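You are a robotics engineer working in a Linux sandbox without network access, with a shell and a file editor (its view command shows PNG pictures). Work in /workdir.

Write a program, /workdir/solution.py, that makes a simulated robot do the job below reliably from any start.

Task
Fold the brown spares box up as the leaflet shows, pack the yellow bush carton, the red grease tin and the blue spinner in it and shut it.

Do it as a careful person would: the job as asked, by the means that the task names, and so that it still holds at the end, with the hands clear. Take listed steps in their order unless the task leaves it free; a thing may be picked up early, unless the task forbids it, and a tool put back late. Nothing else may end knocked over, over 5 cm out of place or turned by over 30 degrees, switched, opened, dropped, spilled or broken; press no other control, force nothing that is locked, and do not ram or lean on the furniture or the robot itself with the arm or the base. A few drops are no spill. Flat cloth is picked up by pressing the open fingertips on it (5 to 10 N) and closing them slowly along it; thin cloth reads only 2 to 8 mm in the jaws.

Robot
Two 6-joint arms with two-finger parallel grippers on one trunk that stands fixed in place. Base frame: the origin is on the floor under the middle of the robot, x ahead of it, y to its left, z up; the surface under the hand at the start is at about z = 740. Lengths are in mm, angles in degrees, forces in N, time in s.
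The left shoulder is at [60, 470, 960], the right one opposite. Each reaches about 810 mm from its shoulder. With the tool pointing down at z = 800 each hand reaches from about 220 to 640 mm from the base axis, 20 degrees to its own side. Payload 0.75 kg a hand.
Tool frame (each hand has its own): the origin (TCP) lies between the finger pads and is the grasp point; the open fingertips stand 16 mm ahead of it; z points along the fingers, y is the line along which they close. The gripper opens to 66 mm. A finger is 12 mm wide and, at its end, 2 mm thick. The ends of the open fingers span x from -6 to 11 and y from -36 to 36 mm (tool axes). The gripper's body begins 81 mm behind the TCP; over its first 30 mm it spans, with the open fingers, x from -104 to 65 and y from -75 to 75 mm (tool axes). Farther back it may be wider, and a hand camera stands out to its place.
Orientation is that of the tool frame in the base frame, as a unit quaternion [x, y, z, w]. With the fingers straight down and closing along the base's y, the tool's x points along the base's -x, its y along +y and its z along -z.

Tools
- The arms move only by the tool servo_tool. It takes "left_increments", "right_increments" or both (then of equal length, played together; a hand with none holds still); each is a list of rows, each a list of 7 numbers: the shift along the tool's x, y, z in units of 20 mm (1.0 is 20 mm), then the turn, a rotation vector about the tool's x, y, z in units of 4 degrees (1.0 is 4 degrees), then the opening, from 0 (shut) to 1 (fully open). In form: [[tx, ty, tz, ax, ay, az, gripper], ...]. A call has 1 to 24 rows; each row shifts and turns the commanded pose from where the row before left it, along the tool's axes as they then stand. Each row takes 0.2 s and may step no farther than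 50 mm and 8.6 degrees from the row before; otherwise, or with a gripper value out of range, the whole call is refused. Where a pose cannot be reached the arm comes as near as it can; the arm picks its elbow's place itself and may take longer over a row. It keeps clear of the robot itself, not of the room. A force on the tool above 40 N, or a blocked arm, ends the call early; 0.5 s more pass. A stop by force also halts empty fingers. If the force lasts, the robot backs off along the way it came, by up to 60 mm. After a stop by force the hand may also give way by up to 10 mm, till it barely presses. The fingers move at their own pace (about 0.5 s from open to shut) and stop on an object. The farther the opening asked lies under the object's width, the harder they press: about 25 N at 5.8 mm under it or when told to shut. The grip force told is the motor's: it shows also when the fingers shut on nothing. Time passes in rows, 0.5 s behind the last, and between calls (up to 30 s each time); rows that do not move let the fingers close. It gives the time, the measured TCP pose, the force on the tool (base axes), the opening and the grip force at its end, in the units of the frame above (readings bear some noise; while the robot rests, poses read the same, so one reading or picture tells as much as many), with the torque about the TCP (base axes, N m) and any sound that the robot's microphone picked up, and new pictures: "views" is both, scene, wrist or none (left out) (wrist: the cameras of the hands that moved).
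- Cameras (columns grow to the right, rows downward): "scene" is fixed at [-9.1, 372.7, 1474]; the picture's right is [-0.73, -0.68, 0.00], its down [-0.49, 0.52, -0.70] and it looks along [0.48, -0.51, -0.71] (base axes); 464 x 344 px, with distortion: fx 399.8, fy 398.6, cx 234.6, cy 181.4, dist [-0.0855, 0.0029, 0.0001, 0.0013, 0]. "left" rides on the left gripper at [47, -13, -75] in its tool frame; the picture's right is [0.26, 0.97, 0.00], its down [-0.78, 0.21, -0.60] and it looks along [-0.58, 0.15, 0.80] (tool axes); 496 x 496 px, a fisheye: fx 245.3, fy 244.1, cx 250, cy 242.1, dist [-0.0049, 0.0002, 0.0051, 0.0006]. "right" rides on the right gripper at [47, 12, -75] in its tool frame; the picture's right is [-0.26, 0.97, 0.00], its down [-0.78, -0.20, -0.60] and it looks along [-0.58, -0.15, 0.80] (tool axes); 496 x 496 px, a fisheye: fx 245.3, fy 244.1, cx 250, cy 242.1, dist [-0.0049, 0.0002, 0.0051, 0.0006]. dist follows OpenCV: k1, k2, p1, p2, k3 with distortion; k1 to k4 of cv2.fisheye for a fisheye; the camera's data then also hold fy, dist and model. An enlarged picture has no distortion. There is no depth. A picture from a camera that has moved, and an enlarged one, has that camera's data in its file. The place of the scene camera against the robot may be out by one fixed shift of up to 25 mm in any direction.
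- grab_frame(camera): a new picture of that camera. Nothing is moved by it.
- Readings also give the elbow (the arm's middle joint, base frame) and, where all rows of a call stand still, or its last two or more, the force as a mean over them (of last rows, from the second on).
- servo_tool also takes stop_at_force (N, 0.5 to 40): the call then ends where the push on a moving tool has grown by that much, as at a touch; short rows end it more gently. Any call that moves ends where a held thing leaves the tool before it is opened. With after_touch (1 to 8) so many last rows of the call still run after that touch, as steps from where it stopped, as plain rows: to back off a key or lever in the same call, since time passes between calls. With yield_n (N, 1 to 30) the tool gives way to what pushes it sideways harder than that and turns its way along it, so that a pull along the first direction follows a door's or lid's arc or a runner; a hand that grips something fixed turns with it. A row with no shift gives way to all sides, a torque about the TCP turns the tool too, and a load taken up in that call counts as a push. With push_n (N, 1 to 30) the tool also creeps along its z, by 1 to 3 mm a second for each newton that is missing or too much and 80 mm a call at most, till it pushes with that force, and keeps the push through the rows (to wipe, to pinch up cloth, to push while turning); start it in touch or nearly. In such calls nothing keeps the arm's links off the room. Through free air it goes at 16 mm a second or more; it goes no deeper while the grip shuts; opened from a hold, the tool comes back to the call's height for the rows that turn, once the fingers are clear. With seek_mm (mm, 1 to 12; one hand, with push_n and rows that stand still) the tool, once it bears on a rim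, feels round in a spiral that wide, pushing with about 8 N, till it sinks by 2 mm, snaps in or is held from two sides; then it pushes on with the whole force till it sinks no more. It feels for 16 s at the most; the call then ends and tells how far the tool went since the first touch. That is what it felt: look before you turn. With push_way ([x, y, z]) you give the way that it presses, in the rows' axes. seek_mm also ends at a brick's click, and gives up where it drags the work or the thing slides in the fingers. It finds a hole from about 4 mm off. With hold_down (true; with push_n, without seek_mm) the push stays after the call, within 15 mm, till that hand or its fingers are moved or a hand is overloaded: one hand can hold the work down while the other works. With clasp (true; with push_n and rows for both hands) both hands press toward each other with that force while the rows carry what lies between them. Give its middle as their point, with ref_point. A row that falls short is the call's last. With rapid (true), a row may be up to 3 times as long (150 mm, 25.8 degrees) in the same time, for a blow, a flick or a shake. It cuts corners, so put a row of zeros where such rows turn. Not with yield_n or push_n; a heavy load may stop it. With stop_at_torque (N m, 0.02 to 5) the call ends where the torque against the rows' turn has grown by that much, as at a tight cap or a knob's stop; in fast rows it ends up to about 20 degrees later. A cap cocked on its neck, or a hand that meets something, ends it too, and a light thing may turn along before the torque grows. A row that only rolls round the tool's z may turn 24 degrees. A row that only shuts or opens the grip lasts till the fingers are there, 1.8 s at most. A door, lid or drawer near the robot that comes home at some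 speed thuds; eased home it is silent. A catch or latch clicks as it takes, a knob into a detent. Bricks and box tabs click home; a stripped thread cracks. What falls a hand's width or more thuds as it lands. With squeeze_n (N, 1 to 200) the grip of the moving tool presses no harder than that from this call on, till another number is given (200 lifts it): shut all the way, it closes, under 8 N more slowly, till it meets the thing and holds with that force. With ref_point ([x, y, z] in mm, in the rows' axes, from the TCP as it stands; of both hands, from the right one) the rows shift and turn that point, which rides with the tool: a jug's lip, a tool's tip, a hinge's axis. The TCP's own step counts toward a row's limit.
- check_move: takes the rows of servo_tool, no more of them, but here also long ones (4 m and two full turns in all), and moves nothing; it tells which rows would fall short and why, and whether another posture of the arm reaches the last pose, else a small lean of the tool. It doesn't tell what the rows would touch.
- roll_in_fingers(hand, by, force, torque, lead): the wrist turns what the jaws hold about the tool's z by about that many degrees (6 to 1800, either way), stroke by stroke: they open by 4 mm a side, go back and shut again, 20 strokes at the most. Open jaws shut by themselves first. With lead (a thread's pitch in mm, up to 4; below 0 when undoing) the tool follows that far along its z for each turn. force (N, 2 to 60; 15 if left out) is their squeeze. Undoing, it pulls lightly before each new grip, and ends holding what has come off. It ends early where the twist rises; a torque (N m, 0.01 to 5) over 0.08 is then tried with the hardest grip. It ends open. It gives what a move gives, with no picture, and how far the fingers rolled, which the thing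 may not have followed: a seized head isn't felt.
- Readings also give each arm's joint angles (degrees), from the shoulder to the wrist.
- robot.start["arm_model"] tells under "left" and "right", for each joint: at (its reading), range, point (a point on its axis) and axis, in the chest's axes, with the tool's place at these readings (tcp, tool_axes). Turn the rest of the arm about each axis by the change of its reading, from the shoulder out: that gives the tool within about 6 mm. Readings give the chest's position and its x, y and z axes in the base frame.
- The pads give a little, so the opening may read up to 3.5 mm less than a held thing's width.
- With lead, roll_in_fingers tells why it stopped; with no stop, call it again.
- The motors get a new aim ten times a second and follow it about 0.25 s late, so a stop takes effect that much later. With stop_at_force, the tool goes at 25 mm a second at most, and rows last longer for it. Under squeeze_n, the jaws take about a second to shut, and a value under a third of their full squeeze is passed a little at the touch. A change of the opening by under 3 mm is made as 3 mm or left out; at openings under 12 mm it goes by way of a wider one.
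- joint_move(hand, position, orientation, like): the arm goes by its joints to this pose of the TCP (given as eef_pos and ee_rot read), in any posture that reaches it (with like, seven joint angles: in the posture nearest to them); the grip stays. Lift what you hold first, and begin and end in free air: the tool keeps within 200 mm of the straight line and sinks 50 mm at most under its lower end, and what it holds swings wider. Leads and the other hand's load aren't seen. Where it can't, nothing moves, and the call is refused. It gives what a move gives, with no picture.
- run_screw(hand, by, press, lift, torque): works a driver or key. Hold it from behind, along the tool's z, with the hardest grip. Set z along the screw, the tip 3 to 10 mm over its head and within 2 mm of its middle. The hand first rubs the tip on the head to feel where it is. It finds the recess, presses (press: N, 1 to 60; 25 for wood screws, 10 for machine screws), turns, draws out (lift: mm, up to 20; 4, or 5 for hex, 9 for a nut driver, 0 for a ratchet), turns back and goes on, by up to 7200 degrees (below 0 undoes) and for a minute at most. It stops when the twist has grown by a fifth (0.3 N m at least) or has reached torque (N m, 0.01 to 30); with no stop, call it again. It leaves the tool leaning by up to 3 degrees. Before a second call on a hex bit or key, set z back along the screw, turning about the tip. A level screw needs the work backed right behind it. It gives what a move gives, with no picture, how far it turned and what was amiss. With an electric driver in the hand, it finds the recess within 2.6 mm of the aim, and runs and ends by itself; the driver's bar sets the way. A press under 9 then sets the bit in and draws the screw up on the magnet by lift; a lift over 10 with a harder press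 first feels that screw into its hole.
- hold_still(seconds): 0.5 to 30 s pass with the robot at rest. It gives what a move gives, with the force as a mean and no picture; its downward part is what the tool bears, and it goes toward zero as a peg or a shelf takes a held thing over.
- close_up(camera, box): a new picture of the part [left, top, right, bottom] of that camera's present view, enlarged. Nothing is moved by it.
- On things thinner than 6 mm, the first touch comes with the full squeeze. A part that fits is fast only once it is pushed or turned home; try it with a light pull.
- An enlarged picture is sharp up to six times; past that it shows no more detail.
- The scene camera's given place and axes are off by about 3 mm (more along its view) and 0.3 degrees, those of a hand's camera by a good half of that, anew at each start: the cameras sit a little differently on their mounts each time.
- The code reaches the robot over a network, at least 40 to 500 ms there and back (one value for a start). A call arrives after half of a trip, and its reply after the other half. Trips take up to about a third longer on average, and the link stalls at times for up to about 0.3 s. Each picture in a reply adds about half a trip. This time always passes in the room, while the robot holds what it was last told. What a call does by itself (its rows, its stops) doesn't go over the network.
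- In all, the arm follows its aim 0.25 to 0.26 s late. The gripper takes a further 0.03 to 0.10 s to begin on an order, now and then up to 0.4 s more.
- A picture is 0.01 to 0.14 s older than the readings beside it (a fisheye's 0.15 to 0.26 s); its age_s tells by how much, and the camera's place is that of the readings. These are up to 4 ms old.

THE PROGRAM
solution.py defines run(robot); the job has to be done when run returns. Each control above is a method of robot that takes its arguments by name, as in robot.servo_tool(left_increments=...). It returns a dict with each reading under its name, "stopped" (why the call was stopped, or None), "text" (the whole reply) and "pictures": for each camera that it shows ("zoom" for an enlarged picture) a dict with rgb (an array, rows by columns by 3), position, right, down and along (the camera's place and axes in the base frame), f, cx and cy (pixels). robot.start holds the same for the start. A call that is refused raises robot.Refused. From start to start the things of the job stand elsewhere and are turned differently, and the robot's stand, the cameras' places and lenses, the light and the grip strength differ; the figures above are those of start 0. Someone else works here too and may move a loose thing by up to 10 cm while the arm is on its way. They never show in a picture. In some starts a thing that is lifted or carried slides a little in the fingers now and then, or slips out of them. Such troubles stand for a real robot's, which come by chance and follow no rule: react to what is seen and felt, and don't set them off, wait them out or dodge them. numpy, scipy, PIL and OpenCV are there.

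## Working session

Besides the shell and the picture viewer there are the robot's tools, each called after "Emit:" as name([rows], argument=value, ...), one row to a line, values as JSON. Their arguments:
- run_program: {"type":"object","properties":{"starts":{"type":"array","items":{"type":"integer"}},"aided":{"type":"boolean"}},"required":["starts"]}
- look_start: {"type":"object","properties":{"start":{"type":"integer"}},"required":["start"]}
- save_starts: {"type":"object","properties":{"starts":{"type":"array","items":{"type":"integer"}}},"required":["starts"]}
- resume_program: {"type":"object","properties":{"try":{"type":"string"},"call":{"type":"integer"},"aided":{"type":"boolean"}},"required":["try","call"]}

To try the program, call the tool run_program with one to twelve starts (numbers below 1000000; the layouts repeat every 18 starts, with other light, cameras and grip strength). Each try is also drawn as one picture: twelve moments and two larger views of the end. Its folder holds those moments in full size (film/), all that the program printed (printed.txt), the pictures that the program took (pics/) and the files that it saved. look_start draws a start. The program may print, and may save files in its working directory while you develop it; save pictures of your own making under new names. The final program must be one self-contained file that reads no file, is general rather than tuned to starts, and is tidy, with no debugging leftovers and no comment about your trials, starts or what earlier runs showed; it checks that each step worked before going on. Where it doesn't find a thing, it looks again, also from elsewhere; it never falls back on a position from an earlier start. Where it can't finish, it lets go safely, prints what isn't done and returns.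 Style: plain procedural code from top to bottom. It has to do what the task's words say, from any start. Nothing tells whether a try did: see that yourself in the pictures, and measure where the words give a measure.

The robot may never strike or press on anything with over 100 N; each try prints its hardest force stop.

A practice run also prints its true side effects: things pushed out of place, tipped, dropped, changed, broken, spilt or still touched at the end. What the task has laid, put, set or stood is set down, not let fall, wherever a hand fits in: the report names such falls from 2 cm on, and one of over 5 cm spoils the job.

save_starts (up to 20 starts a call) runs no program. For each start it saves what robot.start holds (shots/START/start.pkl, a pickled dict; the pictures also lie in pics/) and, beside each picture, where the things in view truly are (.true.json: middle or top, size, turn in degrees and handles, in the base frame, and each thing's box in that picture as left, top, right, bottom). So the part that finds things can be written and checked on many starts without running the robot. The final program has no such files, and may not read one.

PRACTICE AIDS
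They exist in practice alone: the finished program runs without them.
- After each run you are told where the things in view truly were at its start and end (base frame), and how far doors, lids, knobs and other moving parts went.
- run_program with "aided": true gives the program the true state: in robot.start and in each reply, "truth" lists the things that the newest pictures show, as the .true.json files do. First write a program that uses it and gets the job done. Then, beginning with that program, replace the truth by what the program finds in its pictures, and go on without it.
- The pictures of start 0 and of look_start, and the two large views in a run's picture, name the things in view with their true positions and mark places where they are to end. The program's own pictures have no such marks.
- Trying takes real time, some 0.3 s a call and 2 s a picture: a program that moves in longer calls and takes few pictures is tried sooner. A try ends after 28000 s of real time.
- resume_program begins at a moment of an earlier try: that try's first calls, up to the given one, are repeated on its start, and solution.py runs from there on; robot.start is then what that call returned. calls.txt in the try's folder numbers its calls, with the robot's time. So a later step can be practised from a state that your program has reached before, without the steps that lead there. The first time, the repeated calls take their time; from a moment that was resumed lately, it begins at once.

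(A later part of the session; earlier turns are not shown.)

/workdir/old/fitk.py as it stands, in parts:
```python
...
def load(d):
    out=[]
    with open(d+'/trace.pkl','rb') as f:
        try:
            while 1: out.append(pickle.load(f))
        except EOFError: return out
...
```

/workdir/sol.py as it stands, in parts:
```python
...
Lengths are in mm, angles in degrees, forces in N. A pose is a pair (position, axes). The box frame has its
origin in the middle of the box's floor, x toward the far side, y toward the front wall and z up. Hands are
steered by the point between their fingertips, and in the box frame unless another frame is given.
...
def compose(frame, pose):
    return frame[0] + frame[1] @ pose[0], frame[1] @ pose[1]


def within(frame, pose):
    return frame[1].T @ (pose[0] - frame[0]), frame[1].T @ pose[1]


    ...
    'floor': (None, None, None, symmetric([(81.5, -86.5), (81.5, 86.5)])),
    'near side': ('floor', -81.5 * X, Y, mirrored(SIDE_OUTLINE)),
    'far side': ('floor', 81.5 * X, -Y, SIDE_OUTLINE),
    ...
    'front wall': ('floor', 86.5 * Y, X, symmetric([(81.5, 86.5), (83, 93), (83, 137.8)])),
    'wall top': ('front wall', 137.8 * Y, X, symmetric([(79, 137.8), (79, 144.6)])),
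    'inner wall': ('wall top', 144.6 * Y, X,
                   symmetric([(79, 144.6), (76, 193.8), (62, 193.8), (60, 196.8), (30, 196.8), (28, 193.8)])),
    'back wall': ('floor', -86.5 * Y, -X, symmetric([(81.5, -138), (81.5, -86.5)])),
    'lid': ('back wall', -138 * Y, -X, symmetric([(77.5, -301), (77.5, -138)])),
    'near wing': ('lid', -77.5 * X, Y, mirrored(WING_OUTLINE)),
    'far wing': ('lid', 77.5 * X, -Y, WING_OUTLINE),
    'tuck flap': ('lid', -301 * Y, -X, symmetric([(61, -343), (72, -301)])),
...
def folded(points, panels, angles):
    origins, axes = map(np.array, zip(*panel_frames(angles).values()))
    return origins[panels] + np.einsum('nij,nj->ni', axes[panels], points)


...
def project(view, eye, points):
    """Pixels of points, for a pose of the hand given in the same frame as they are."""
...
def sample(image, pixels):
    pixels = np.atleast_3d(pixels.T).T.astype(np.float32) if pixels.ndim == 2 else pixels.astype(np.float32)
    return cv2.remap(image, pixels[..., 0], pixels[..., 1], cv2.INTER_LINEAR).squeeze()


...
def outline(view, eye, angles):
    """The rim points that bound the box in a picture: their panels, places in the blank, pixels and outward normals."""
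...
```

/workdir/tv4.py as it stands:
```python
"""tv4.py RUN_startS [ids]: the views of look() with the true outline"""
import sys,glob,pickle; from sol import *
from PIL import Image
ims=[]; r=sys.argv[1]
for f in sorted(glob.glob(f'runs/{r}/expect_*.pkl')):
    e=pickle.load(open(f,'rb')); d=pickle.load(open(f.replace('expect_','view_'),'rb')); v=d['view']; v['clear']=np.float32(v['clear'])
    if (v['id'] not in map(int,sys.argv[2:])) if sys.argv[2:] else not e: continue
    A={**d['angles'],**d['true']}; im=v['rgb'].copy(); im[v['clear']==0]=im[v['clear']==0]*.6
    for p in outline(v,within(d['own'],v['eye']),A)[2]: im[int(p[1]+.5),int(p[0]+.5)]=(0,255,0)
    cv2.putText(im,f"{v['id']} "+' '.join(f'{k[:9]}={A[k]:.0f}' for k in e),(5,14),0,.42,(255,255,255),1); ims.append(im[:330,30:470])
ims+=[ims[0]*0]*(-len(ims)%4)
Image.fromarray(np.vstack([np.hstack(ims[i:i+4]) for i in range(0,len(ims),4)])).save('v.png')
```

View /workdir/v.png

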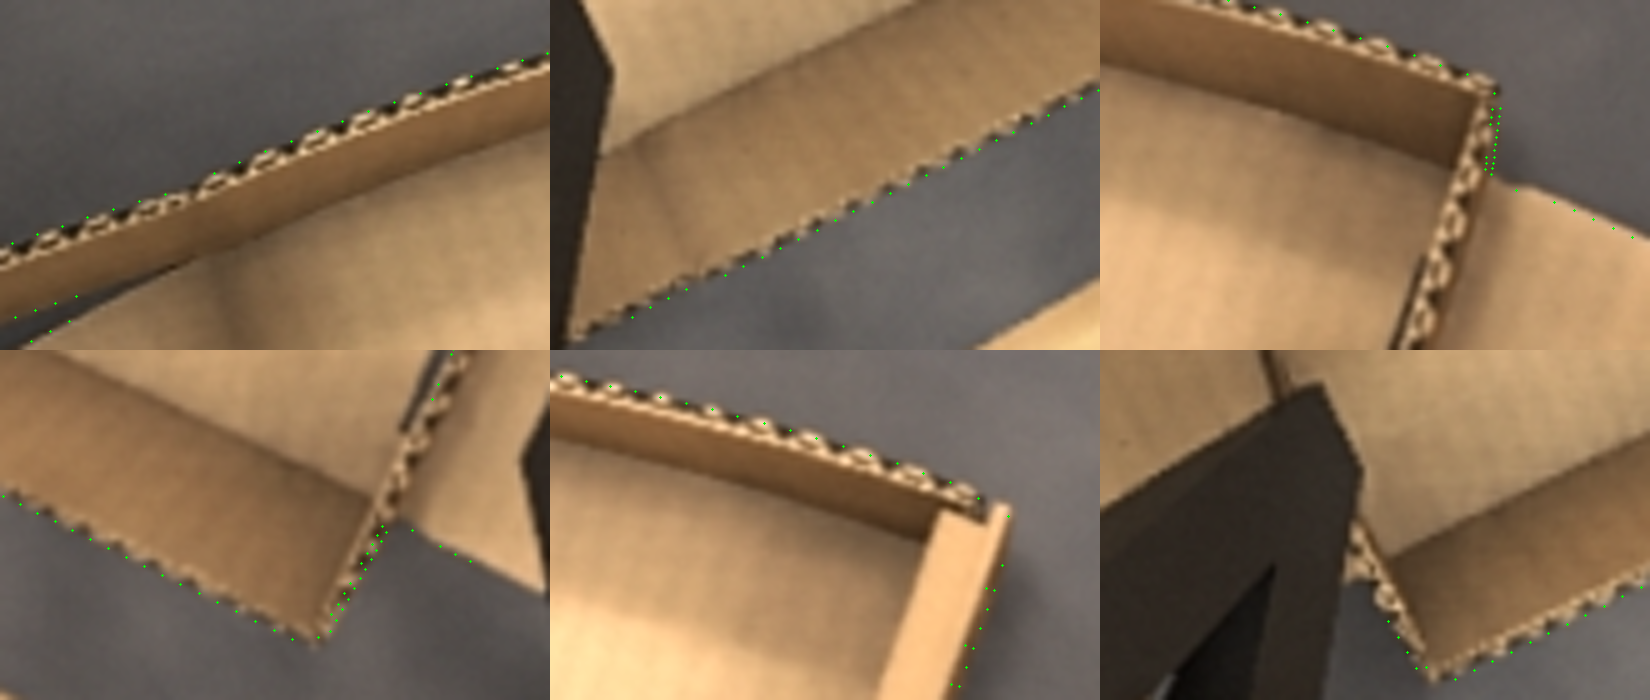

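```bash
cd /workdir; cat > te.py <<'E'
"""edge finder variants at the true outline"""
import sys,glob,pickle; from sol import *
np.set_printoptions(precision=2,suppress=True,linewidth=220)
def variants(v,arm,pixels,outward,scale):
    rgb=cv2.GaussianBlur(v['rgb'].astype(np.float32)/arm['white'].astype(np.float32),(0,0),0.7)
    out={}
    for nm,img in (('R',rgb[...,0]),('RB',rgb[...,0]-rgb[...,2]),('mix',rgb[...,0]-0.7*rgb[...,2])):
        steps=np.arange(-5.5,5.6,.5); t=outward[:,::-1]*[1,-1]
        P=np.array([sample(img,(pixels+t*s*scale[:,None])[:,None]+outward[:,None]*steps[:,None]) for s in(-4,-2.7,-1.3,0,1.3,2.7,4)])
        for pool,prof in(('one',P[3]),('mean',P.mean(0)),('max',P.max(0))):
            fall=prof[:,:-4]-prof[:,4:]; st=steps[2:-2]; b=np.argmax(fall[:,1:-1],1)+1; r=np.arange(len(b))
            be,pk,af=(fall[r,b+s] for s in(-1,0,1)); off=st[b]+.5*np.clip(.5*(af-be)/np.maximum(2*pk-be-af,1e-3),-1,1)
            out[nm+pool]=(off,pk)
    return out
R={}
for r in sys.argv[1:]:
  for f in sorted(glob.glob(f'runs/{r}/expect_*.pkl')):
    d=pickle.load(open(f.replace('expect_','view_'),'rb')); v=d['view']; v['clear']=np.float32(v['clear']); A={**d['angles'],**d['true']}
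    if A['back wall']>20: continue
    eye=within(d['own'],v['eye']); pan,pts,pix,outw=outline(v,eye,A)
    dist=np.linalg.norm(folded(pts,pan,A)-compose(eye,v['mount'])[0],axis=1); scale=245/dist
    names=np.array(list(PANELS))[pan]; up=np.array([A.get(n,0)>40 and 'side' in n for n in names])
    for k,(off,pk) in variants(v,d['arm'],pix,outw,scale).items():
        for cls,m in(('flat',np.isin(names,['lid','front wall','inner wall','near wing','far wing','back wall'])&(A['front wall']<10)),('nearup',up&(names=='near side')),('farup',up&(names=='far side')),('front',np.isin(names,['front wall','wall top'])&(A['front wall']>80))):
            if m.sum()>8: o=off[m]; R.setdefault((cls,k),[]).append((np.median(o),(abs(o-np.median(o))<.8).mean(),np.median(pk[m]),np.percentile(pk[m],10)))
for k in sorted(R): a=np.array(R[k]); print(k,'bias',a[:,0].mean().round(2),'sd',a[:,0].std().round(2),'tight',a[:,1].mean().round(2),'peak',a[:,2:].mean(0),a[:,2].min().round())
E
OMP_NUM_THREADS=1 python3 te.py 089_start14 089_start5 089_start0 088_start11
```

```text
('farup', 'RBmax') bias -0.24 sd 0.5 tight 0.94 peak [29.39 26.88] 21.0
('farup', 'RBmean') bias -0.42 sd 0.5 tight 0.93 peak [29.31 26.38] 21.0
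('farup', 'RBone') bias -0.42 sd 0.5 tight 0.93 peak [29.47 26.4 ] 21.0
('farup', 'Rmax') bias 0.02 sd 0.53 tight 0.89 peak [37.65 29.33] 26.0
('farup', 'Rmean') bias -0.76 sd 0.52 tight 0.92 peak [36.   28.71] 22.0
('farup', 'Rone') bias -0.76 sd 0.52 tight 0.78 peak [39.09 29.7 ] 24.0
('farup', 'mixmax') bias -0.11 sd 0.51 tight 0.92 peak [31.69 27.59] 22.0
('farup', 'mixmean') bias -0.57 sd 0.5 tight 0.92 peak [31.04 26.56] 21.0
('farup', 'mixone') bias -0.59 sd 0.5 tight 0.9 peak [31.89 27.01] 22.0
('flat', 'RBmax') bias -0.13 sd 0.45 tight 0.7 peak [24.93 13.64] 1.0
('flat', 'RBmean') bias -0.09 sd 0.43 tight 0.77 peak [25.82 15.19] 4.0
('flat', 'RBone') bias -0.09 sd 0.42 tight 0.76 peak [26.45 15.99] 3.0
('flat', 'Rmax') bias -0.2 sd 0.41 tight 0.75 peak [56.33 31.14] 0.0
('flat', 'Rmean') bias -0.18 sd 0.4 tight 0.81 peak [57.6  34.23] 1.0
('flat', 'Rone') bias -0.18 sd 0.39 tight 0.81 peak [59.02 36.18] 1.0
('flat', 'mixmax') bias -0.17 sd 0.41 tight 0.73 peak [33.98 18.84] 1.0
('flat', 'mixmean') bias -0.16 sd 0.4 tight 0.8 peak [35.   20.67] 3.0
('flat', 'mixone') bias -0.15 sd 0.39 tight 0.8 peak [35.94 21.78] 3.0
('front', 'RBmax') bias -0.19 sd 0.33 tight 0.98 peak [35.91 33.06] 24.0
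('front', 'RBmean') bias -0.22 sd 0.33 tight 0.98 peak [35.48 32.76] 23.0
('front', 'RBone') bias -0.21 sd 0.33 tight 0.98 peak [35.74 32.7 ] 24.0
('front', 'Rmax') bias -0.89 sd 1.04 tight 0.93 peak [67.19 55.41] 52.0
('front', 'Rmean') bias -0.92 sd 1.06 tight 0.94 peak [66.69 54.44] 49.0
('front', 'Rone') bias -0.91 sd 1.04 tight 0.94 peak [67.29 55.14] 49.0
('front', 'mixmax') bias -0.54 sd 0.59 tight 0.9 peak [44.83 39.38] 26.0
('front', 'mixmean') bias -0.61 sd 0.63 tight 0.92 peak [44.27 38.64] 26.0
('front', 'mixone') bias -0.6 sd 0.63 tight 0.91 peak [44.69 38.77] 26.0
('nearup', 'RBmax') bias -0.04 sd 0.61 tight 0.96 peak [26.16 23.23] 5.0
('nearup', 'RBmean') bias -0.52 sd 0.58 tight 0.95 peak [25.73 22.8 ] 5.0
('nearup', 'RBone') bias -0.45 sd 0.56 tight 0.84 peak [26.37 23.28] 5.0
('nearup', 'Rmax') bias 0.43 sd 0.58 tight 0.96 peak [51.42 40.52] 14.0
('nearup', 'Rmean') bias -1.35 sd 0.56 tight 0.71 peak [37.53 29.07] 20.0
('nearup', 'Rone') bias -0.96 sd 0.59 tight 0.44 peak [51.46 36.65] 24.0
('nearup', 'mixmax') bias 0.32 sd 0.59 tight 0.97 peak [33.17 27.94] 7.0
('nearup', 'mixmean') bias -0.81 sd 0.54 tight 0.8 peak [28.33 24.08] 9.0
('nearup', 'mixone') bias -0.64 sd 0.55 tight 0.51 peak [32.98 26.57] 10.0
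```

```bash
cd /workdir; grep "## look" runs/089_start5/log.txt | awk '{printf "%s%s:%s %s %s| ", $3,$4,$(NF-2),$(NF-1),$NF}' | sed 's/0\.\] //g; s/\[0\. 0\. //g; s/err //g' | cut -c1-1200; python3 tv4.py 089_start5
```

```text
133r:0.]| 149r:0.]| 160r:0.]| 168r:0.]| 179r:0.]| 187r:0.]| 259r:0.]| 268r:0.]| 282r:0. sN=2| 303r:0. sN=17| 315r:0. sN=61| 328r:0. sN=86| 333r:0.]| 342r:0.]| 360r:0. sF=12| 372r:0. sF=54| 386r:0. sF=84| 391l:0.]| 401l:0.]| 415l:0. eNF=88| 432l:0. eFF=89| 437l:0.]| 454r:0. fw=3| 471l:fw=48 top=1 in=1| 508l:fw=90 top=83 in=96| 514r:0.]| 522r:0.]| 537r:0. eNB=84| 553r:0. eFB=84| 558r:0.]| 574l:0. bk=2| 588r:0. bk=39| 613r:bk=38 wF=92| 637r:bk=38 wN=92| 660r:bk=37 tk=78| 666l:0.]| 690l:0.]| 696l:0.]| 726l:0.]| 732l:0.]| 760l:0.]| 766l:0.]| 775r:0.]| 796r:bk=87 lid=89 tk=90| 
```

View /workdir/v.png

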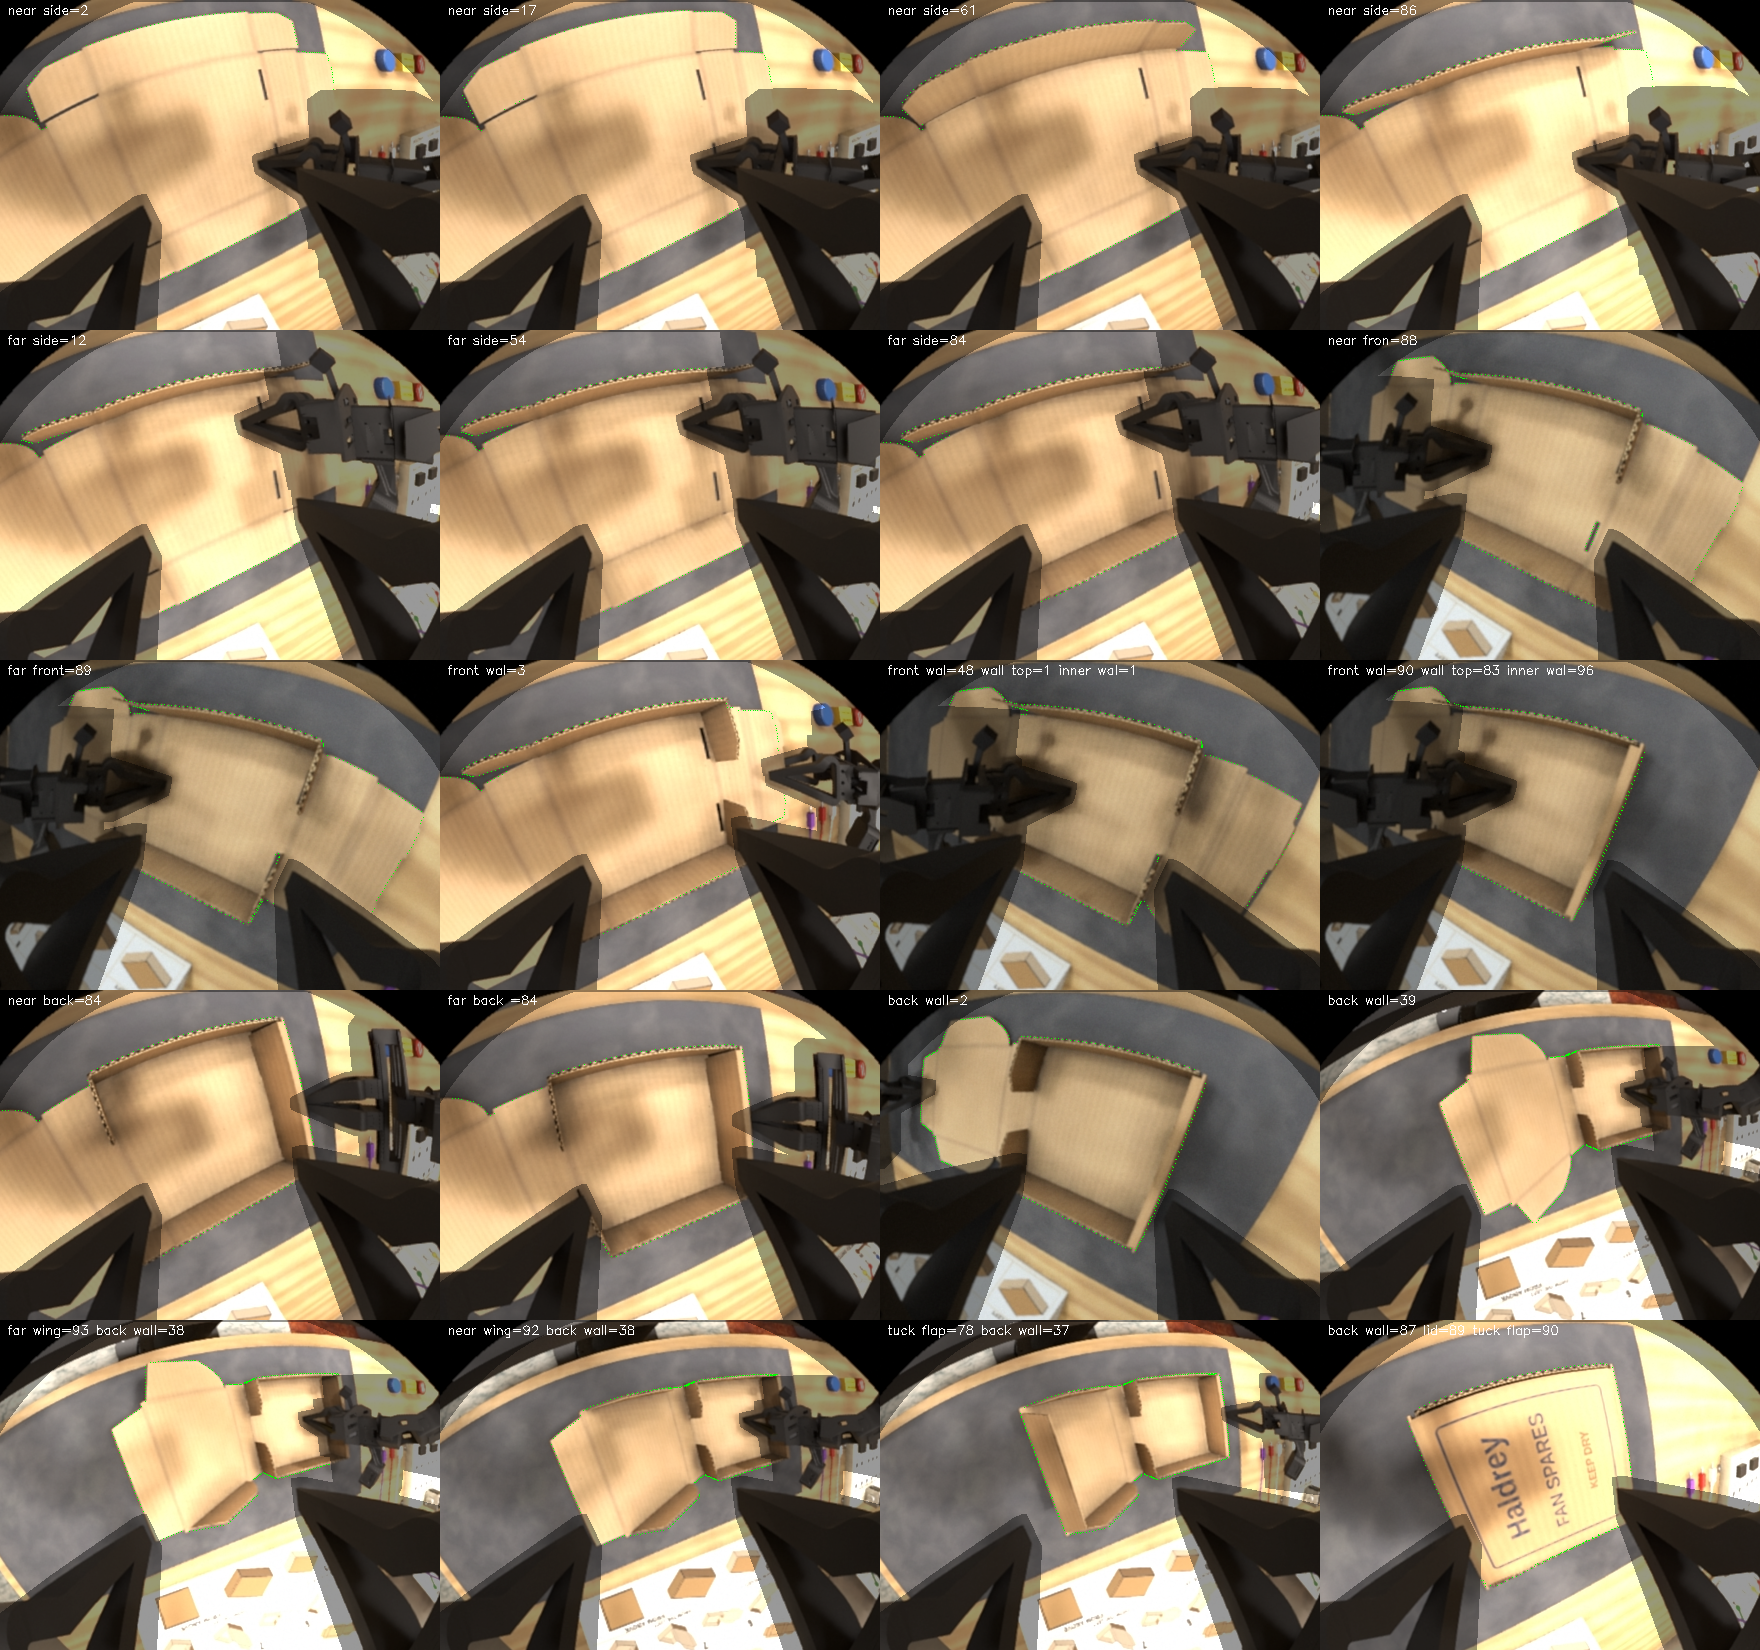

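```bash
cd /workdir; python3 - <<'E'
import json,glob,os
for s in range(18):
    T={}
    for f in glob.glob(f'shots/{s}/**/*.true.json',recursive=True):
        j=json.load(open(f)); j=j if isinstance(j,list) else j.get('things',j)
        for t in j: T[t['name']]=t
    b=T.get('black work board'); x=T.get('brown spares box')
    if b: print(s,b.get('centre',b.get('top')),b.get('yaw'),'box',x['centre'][:2],x['yaw'],'| near',round(b['centre'][0]-175-min(388,x['centre'][0]+26)),'far',round(b['centre'][0]+175-min(388,x['centre'][0]+26)),'front end',round(b['centre'][1]+390))
E
grep -h "crack_side" runs/089_start14/log.txt | cut -c1-130 | sed 's/fold_side>//' | head -40
```

```text
0 [454.0, -198.0, 744.0] -89.0 box [482.0, -146.0] 170.0 | near -109 far 241 front end 192
1 [444.0, -253.0, 744.0] -90.0 box [444.0, -206.0] 180.0 | near -119 far 231 front end 137
2 [449.0, -239.0, 744.0] -88.0 box [493.0, -263.0] -180.0 | near -114 far 236 front end 151
3 [456.0, -124.0, 744.0] -90.0 box [456.0, -78.0] 180.0 | near -107 far 243 front end 266
4 [456.0, -124.0, 744.0] -91.0 box [457.0, -78.0] 179.0 | near -107 far 243 front end 266
5 [397.0, -194.0, 744.0] -91.0 box [398.0, -147.0] 179.0 | near -166 far 184 front end 196
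6 [417.0, -91.0, 744.0] -91.0 box [418.0, -44.0] 179.0 | near -146 far 204 front end 299
7 [411.0, -184.0, 744.0] -91.0 box [412.0, -138.0] 179.0 | near -152 far 198 front end 206
8 [455.0, -150.0, 744.0] -91.0 box [432.0, -125.0] -177.0 | near -108 far 242 front end 240
9 [445.0, -126.0, 744.0] -89.0 box [445.0, -80.0] -179.0 | near -118 far 232 front end 264
10 [352.0, -150.0, 744.0] -90.0 box [352.0, -103.0] 180.0 | near -201 far 149 front end 240
11 [402.0, -150.0, 744.0] -90.0 box [402.0, -103.0] -180.0 | near -161 far 189 front end 240
12 [364.0, -194.0, 744.0] -91.0 box [365.0, -147.0] 179.0 | near -199 far 151 front end 196
13 [416.0, -93.0, 744.0] -91.0 box [417.0, -46.0] 179.0 | near -147 far 203 front end 297
14 [405.0, -102.0, 744.0] -89.0 box [404.0, -55.0] -179.0 | near -158 far 192 front end 288
15 [470.0, -184.0, 744.0] -90.0 box [470.0, -138.0] -180.0 | near -93 far 257 front end 206
16 [402.0, -138.0, 744.0] -89.0 box [401.0, -91.0] -179.0 | near -161 far 189 front end 252
17 [396.0, -194.0, 744.0] -89.0 box [395.0, -148.0] -179.0 | near -167 far 183 front end 196
227 crack_side>travel r [-103.  -45.   71.] e [ 0.7  0.4 -0.5] Fz 4 g 65.5 | box0,0,0 
228 crack_side>settle r [-103.  -47.    6.] e [ 0.2 -2.   0.6] Fz 4 g 65.5 | box0,0,0 
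229 crack_side>settle r [-103.  -45.    5.] e [ 0.5  0.2 -0.6] Fz 4 g 65.5 | box0,0,0 
230 crack_side>settle r [-103.  -45.    5.] e [ 0.5  0.1 -0.7] Fz -7 g 65.5 | box0,0,0 
231 crack_side>settle r [-103.  -45.    6.] e [0.5 0.4 0.8] Fz -6 g 65.5 | box0,0,0 
232 crack_side>settle r [-103.  -45.    5.] e [ 0.3 -0.2  0.1] Fz -3 g 65.5 | box0,0,0 
233 crack_side r [-104.  -47.    0.] e [-0.8 -1.8 -0.9] Fz 16 g 66.1 | box0,0,0 
234 crack_side r [-102.  -48.    0.] e [ 0.5 -2.2 -0.3] Fz 16 g 59.1 | box-0,-0,0 
235 crack_side r [-102.  -48.    3.] e [-0.5 -0.9  0.2] Fz 18 g 58.1 | box-0,-0,0 sN=4
236 crack_side r [-102.  -48.    5.] e [-0.6 -0.9  0.2] Fz 17 g 57.7 | box-0,-0,0 sN=9
237 crack_side r [-102.  -48.    7.] e [-0.7 -0.6  0.4] Fz 18 g 57.7 | box-0,-0,0 sN=13
238 crack_side r [-101.  -48.    8.] e [-0.4 -0.5 -0.1] Fz 20 g 57.4 | box-0,-0,0 sN=18
239 crack_side r [-100.  -48.   11.] e [-0.2 -0.3  0.2] Fz 18 g 57.0 | box-0,-0,0 sN=22
240 crack_side r [-92. -49.   9.] e [ 7.2 -2.1 -2.9] Fz 8 g 37.4 | box-0,-0,0 sN=6
241 crack_side r [-103.  -46.   75.] e [-0.1  0.9  1.4] Fz -4 g 66.1 | box-0,-0,0 
245 crack_side>travel r [-102.  -46.   70.] e [ 1.6 -1.5 -0.7] Fz 3 g 66.1 | box0,0,0 
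246 crack_side>settle r [-105.  -43.    6.] e [-1.1  2.2  0.7] Fz 4 g 66.1 | box0,0,0 
247 crack_side>settle r [-103.  -44.    5.] e [ 0.9  0.7 -0.1] Fz -3 g 66.1 | box0,0,0 
248 crack_side>settle r [-103.  -45.    5.] e [ 0.8  0.  -0.1] Fz -7 g 66.1 | box0,0,0 
249 crack_side>settle r [-103.  -45.    5.] e [ 0.8 -0.1  0. ] Fz -7 g 66.1 | box0,0,0 
250 crack_side>settle r [-103.  -46.    5.] e [ 0.3 -1.1 -0.2] Fz -6 g 66.1 | box0,0,0 
251 crack_side r [-104.  -47.    0.] e [-0.5 -1.9 -0.8] Fz 19 g 66.1 | box0,0,0 
252 crack_side r [-101.  -48.    1.] e [ 0.3 -1.2  0.1] Fz 19 g 59.1 | box0,0,0 
253 crack_side r [-101.  -48.    2.] e [ 0.2 -0.5 -0.1] Fz 18 g 59.1 | box-0,-0,0 sN=10
254 crack_side r [-101.  -47.    5.] e [ 0.5 -0.1 -0.1] Fz 19 g 58.8 | box-0,-0,0 sN=15
255 crack_side r [-101.  -47.    7.] e [ 0.1 -0.2 -0. ] Fz 17 g 58.4 | box-0,-0,0 sN=19
256 crack_side r [-100.  -47.    9.] e [0.6 0.1 0.3] Fz 22 g 58.1 | box-0,-0,0 sN=24
257 crack_side r [-99. -47.  10.] e [ 0.6  0.  -0.1] Fz 21 g 57.7 | box0,0,0 sN=28
258 crack_side r [-98. -47.  13.] e [0.8 0.2 0.5] Fz 21 g 57.0 | box0,0,0 sN=33
259 crack_side r [-97. -47.  14.] e [0.9 0.5 0. ] Fz 21 g 56.7 | box0,0,0 sN=37
260 crack_side r [-96. -47.  16.] e [0.9 0.3 0.1] Fz 21 g 56.0 | box0,0,0 sN=41
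261 crack_side r [-95. -47.  18.] e [0.8 0.5 0.2] Fz 24 g 54.9 | box0,0,0 sN=46
262 crack_side r [-101.  -48.   81.] e [-1.3 -0.5  0.8] Fz -4 g 66.1 | box0,0,0 sN=19
307 crack_side>travel r [104. -55.  74.] e [ 0.9 -0.5  1.7] Fz 1 g 66.1 | box-0,0,0 
308 crack_side>settle r [104. -56.   5.] e [ 0.7 -1.3 -1.5] Fz 5 g 66.1 | box-0,0,0 
309 crack_side>settle r [105. -54.   6.] e [ 1.2  1.  -0.8] Fz -7 g 66.1 | box-0,0,0 
310 crack_side>settle r [106. -55.   8.] e [2.3 0.4 1.4] Fz -6 g 66.1 | box-0,0,0 
311 crack_side>settle r [103. -55.   8.] e [-0.2  0.   1.5] Fz -5 g 66.1 | box-0,0,0 
312 crack_side>settle r [104. -56.   7.] e [ 0.5 -0.8  1. ] Fz 0 g 66.1 | box-0,0,0 
313 crack_side r [104. -57.   3.] e [ 0.  -2.   0.5] Fz 26 g 66.1 | box-0,0,0 
```

```bash
cd /workdir; grep "## look" runs/089_start0/log.txt | awk '{printf "%s%s:%s| ", $3,$4,$NF}' | sed 's/0\.\]//g' | cut -c1-700; ids=$(grep "## look" runs/089_start0/log.txt | grep -E "sN=|sF=|eNF=|eFF=|fw=9|eFB" | awk '{print $3}' | head -12); echo; echo $ids; python3 tv4.py 089_start0 $ids
```

```text
127r:| 142r:| 154r:| 165r:| 232r:| 240r:| 261r:sN=15| 274r:sN=60| 285r:sN=86| 290r:| 298r:| 319r:sF=18| 330r:sF=61| 343r:sF=84| 348l:| 356l:| 371l:eNF=87| 385l:eFF=87| 390l:| 407r:fw=3| 421l:in=1| 457l:in=108| 463r:| 471r:| 486r:eNB=87| 500r:eFB=88| 505r:| 521l:bk=2| 537r:bk=39| 560r:wF=92| 582r:wN=92| 603r:tk=78| 609l:| 

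261 274 285 319 330 343 371 385 457 500
```

View /workdir/v.png

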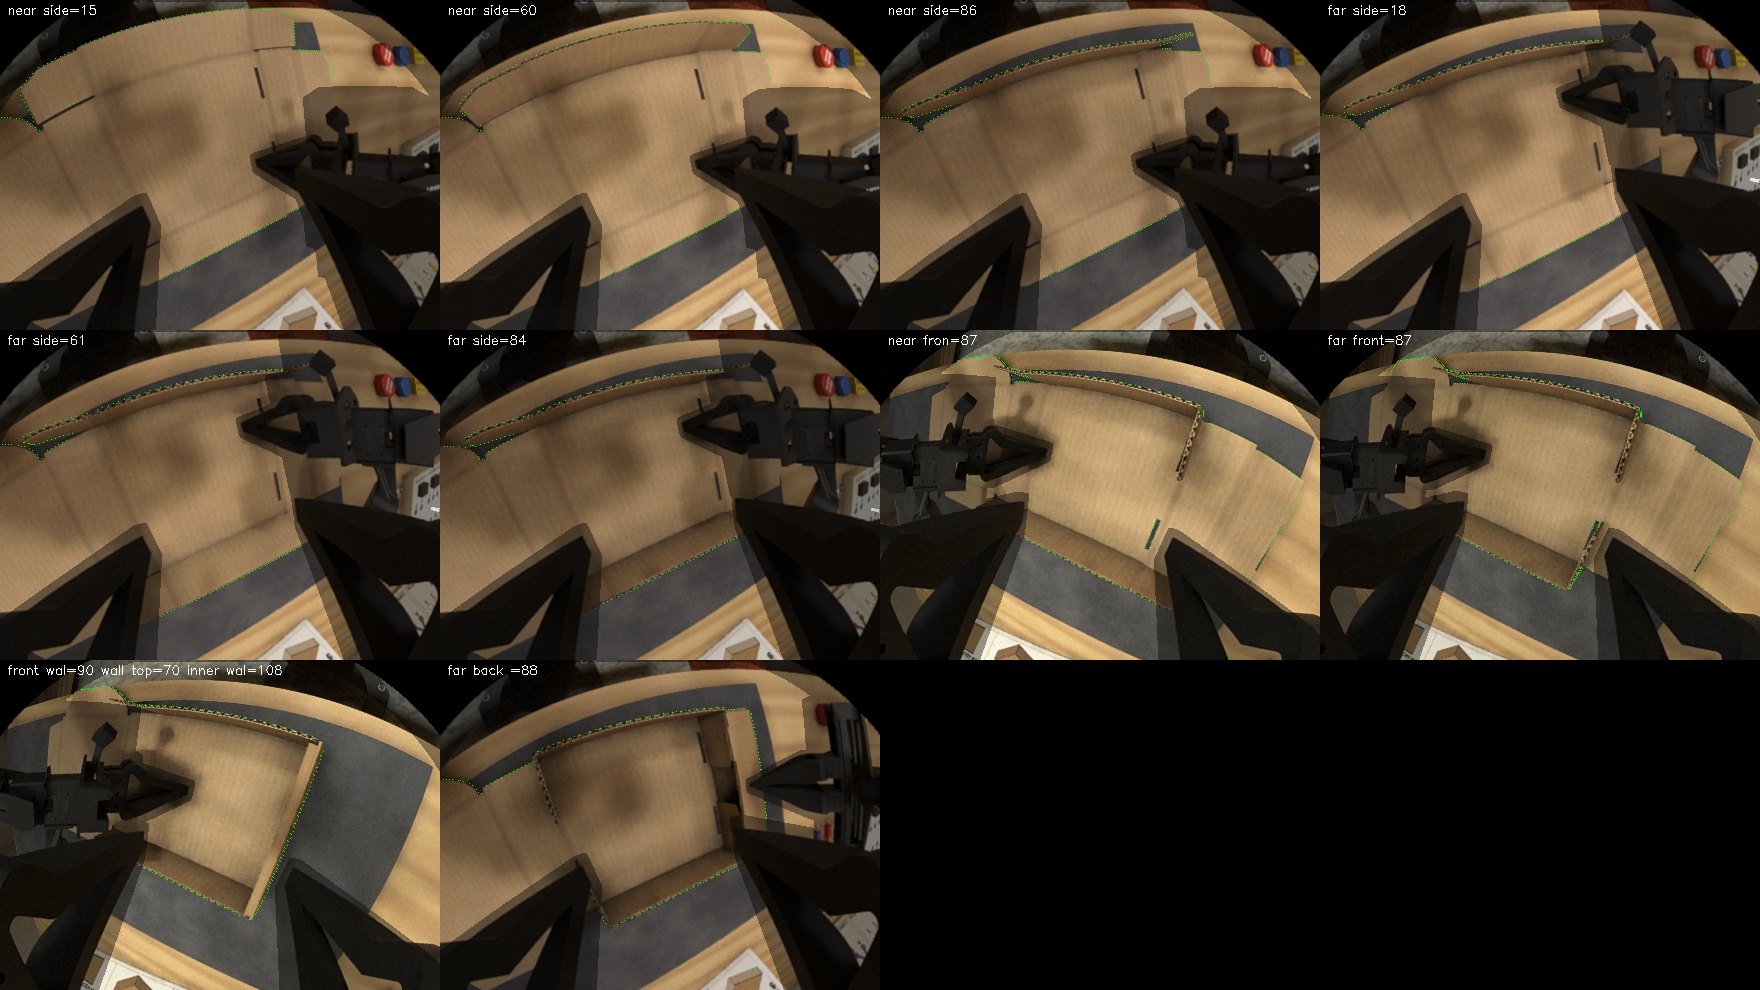

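```bash
cd /workdir; cat > te.py <<'E'
import sys,glob,pickle; from sol import *
np.set_printoptions(precision=2,suppress=True,linewidth=220)
R={}; PER=[]
for r in sys.argv[1:]:
  for f in sorted(glob.glob(f'runs/{r}/expect_*.pkl')):
    d=pickle.load(open(f.replace('expect_','view_'),'rb')); v=d['view']; v['clear']=np.float32(v['clear']); A={**d['angles'],**d['true']}
    eye=within(d['own'],v['eye']); cam=compose(eye,v['mount'])[0]; L=cv2.GaussianBlur(v['rgb'].astype(np.float32).mean(2),(0,0),0.5)
    for name in list(PANELS)[1:7]:
        if 'front' in name and A['wall top']>40 or 'back' in name and (A['lid']>45 or A['back wall']>20): continue
        k=list(PANELS).index(name); m=(RIM_PANEL==k)&(abs(RIM[:,0])>130)&(abs(RIM_DIRECTION[:,1])>.99)&~RIM_CORNER
        P=folded(RIM[m],RIM_PANEL[m],A); D=folded(RIM[m]+RIM_DIRECTION[m],RIM_PANEL[m],A)-P; O=folded(RIM[m]+np.sign(RIM[m][:,:1])*X,RIM_PANEL[m],A)-P
        ray=cam-P; dist=np.linalg.norm(ray,axis=1); face=(O*ray).sum(1)/dist; pix=project(v,eye,P); t=project(v,eye,P+D)-pix; st=np.linalg.norm(t,axis=1); n=t[:,::-1]*[1,-1]/st[:,None]
        n*=np.sign((n*(pix-project(v,eye,0*P+25*Z))).sum(1))[:,None]
        ok=(face>.3)&(sample(v['clear'],pix)>.99)
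        if ok.sum()<5: continue
        steps=np.arange(-8,8.1,.5); T=np.arange(-8,8.1,1.)
        G=np.array([sample(L,(pix+t*s)[:,None]+n[:,None]*steps[:,None]) for s in T])[:,ok]
        if 'side' in name and st[ok].min()>.9:
            ts=np.arange(-40,40,.5); g=np.array([sample(L,project(v,eye,P[len(P)//2]+ts[:,None]*D[0])+n[len(P)//2]*o) for o in np.arange(-3,3.1)]); g-=g.mean(1)[:,None]
            pp=np.arange(5,12,.05); PER.append(pp[np.argmax([(abs(g@np.exp(2j*np.pi*ts/p))**2).sum() for p in pp])])
        S=(abs(G[4:]-G[:-4]).mean(0)-abs(G[8:]-G[:-8]).mean(0))/G.mean((0,2))[:,None]
        S=cv2.GaussianBlur(S,(0,1),3); b=S.argmax(1); off=steps[b]; pk=S.max(1); bg=np.maximum(S[:,:3].max(1),S[:,-3:].max(1))
        for lo,hi in((0,.5),(.5,.75),(.75,3)):
          for flo,fhi in((.3,.6),(.6,1)):
            q=(st[ok]>lo)&(st[ok]<=hi)&(face[ok]>flo)&(face[ok]<=fhi)
            if q.sum()>4: R.setdefault((r[4:],lo,flo),[]).append((np.median(off[q]),(abs(off[q]-np.median(off[q]))<1.1).mean(),*np.percentile(pk[q],[50,10])*100,np.percentile(bg[q],90)*100))
print('period',np.percentile(PER,[10,50,90]))
for k in sorted(R): a=np.array(R[k]); print(k,len(a),'bias',a[:,0].mean().round(2),'sd',a[:,0].std().round(2),'tight',a[:,1].mean().round(2),'peak50,10,bg',np.median(a[:,2:],0))
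E
OMP_NUM_THREADS=1 python3 te.py 089_start14 089_start5 089_start0 088_start11
```

```text
period [7.59 7.65 7.66]
('start0', 0, 0.6) 8 bias 0.72 sd 0.52 tight 0.58 peak50,10,bg [ 0.46 -0.64 -0.08]
('start0', 0.5, 0.6) 17 bias 0.65 sd 0.63 tight 0.79 peak50,10,bg [2.37 0.2  0.24]
('start0', 0.75, 0.3) 4 bias 0.12 sd 0.41 tight 0.72 peak50,10,bg [1.63 0.4  0.19]
('start0', 0.75, 0.6) 66 bias 0.88 sd 0.56 tight 0.94 peak50,10,bg [11.65  5.03  0.54]
('start11', 0, 0.6) 8 bias 0.69 sd 0.48 tight 0.63 peak50,10,bg [ 0.36 -1.01 -0.21]
('start11', 0.5, 0.6) 17 bias 1.09 sd 0.55 tight 0.83 peak50,10,bg [3.84 0.84 0.15]
('start11', 0.75, 0.3) 4 bias 0.5 sd 0.61 tight 0.8 peak50,10,bg [2.94 0.83 0.24]
('start11', 0.75, 0.6) 75 bias 0.92 sd 0.61 tight 0.96 peak50,10,bg [18.46  6.04  0.69]
('start14', 0, 0.6) 10 bias 0.72 sd 0.9 tight 0.81 peak50,10,bg [ 1.93 -0.32 -0.07]
('start14', 0.5, 0.6) 19 bias 1.14 sd 0.76 tight 0.75 peak50,10,bg [ 4.75  0.04 -0.15]
('start14', 0.75, 0.3) 2 bias 0.75 sd 0.25 tight 0.79 peak50,10,bg [6.53 1.   0.97]
('start14', 0.75, 0.6) 82 bias 1.0 sd 0.74 tight 0.95 peak50,10,bg [18.87  5.77  0.45]
('start5', 0, 0.6) 10 bias 0.52 sd 0.53 tight 0.61 peak50,10,bg [-0.01 -0.99 -0.25]
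('start5', 0.5, 0.6) 19 bias 0.66 sd 1.42 tight 0.66 peak50,10,bg [ 0.27 -0.62 -0.15]
('start5', 0.75, 0.3) 2 bias 0.25 sd 0.25 tight 0.92 peak50,10,bg [2.85 1.4  0.13]
('start5', 0.75, 0.6) 80 bias 0.99 sd 0.65 tight 0.94 peak50,10,bg [14.19  3.54  0.33]
```

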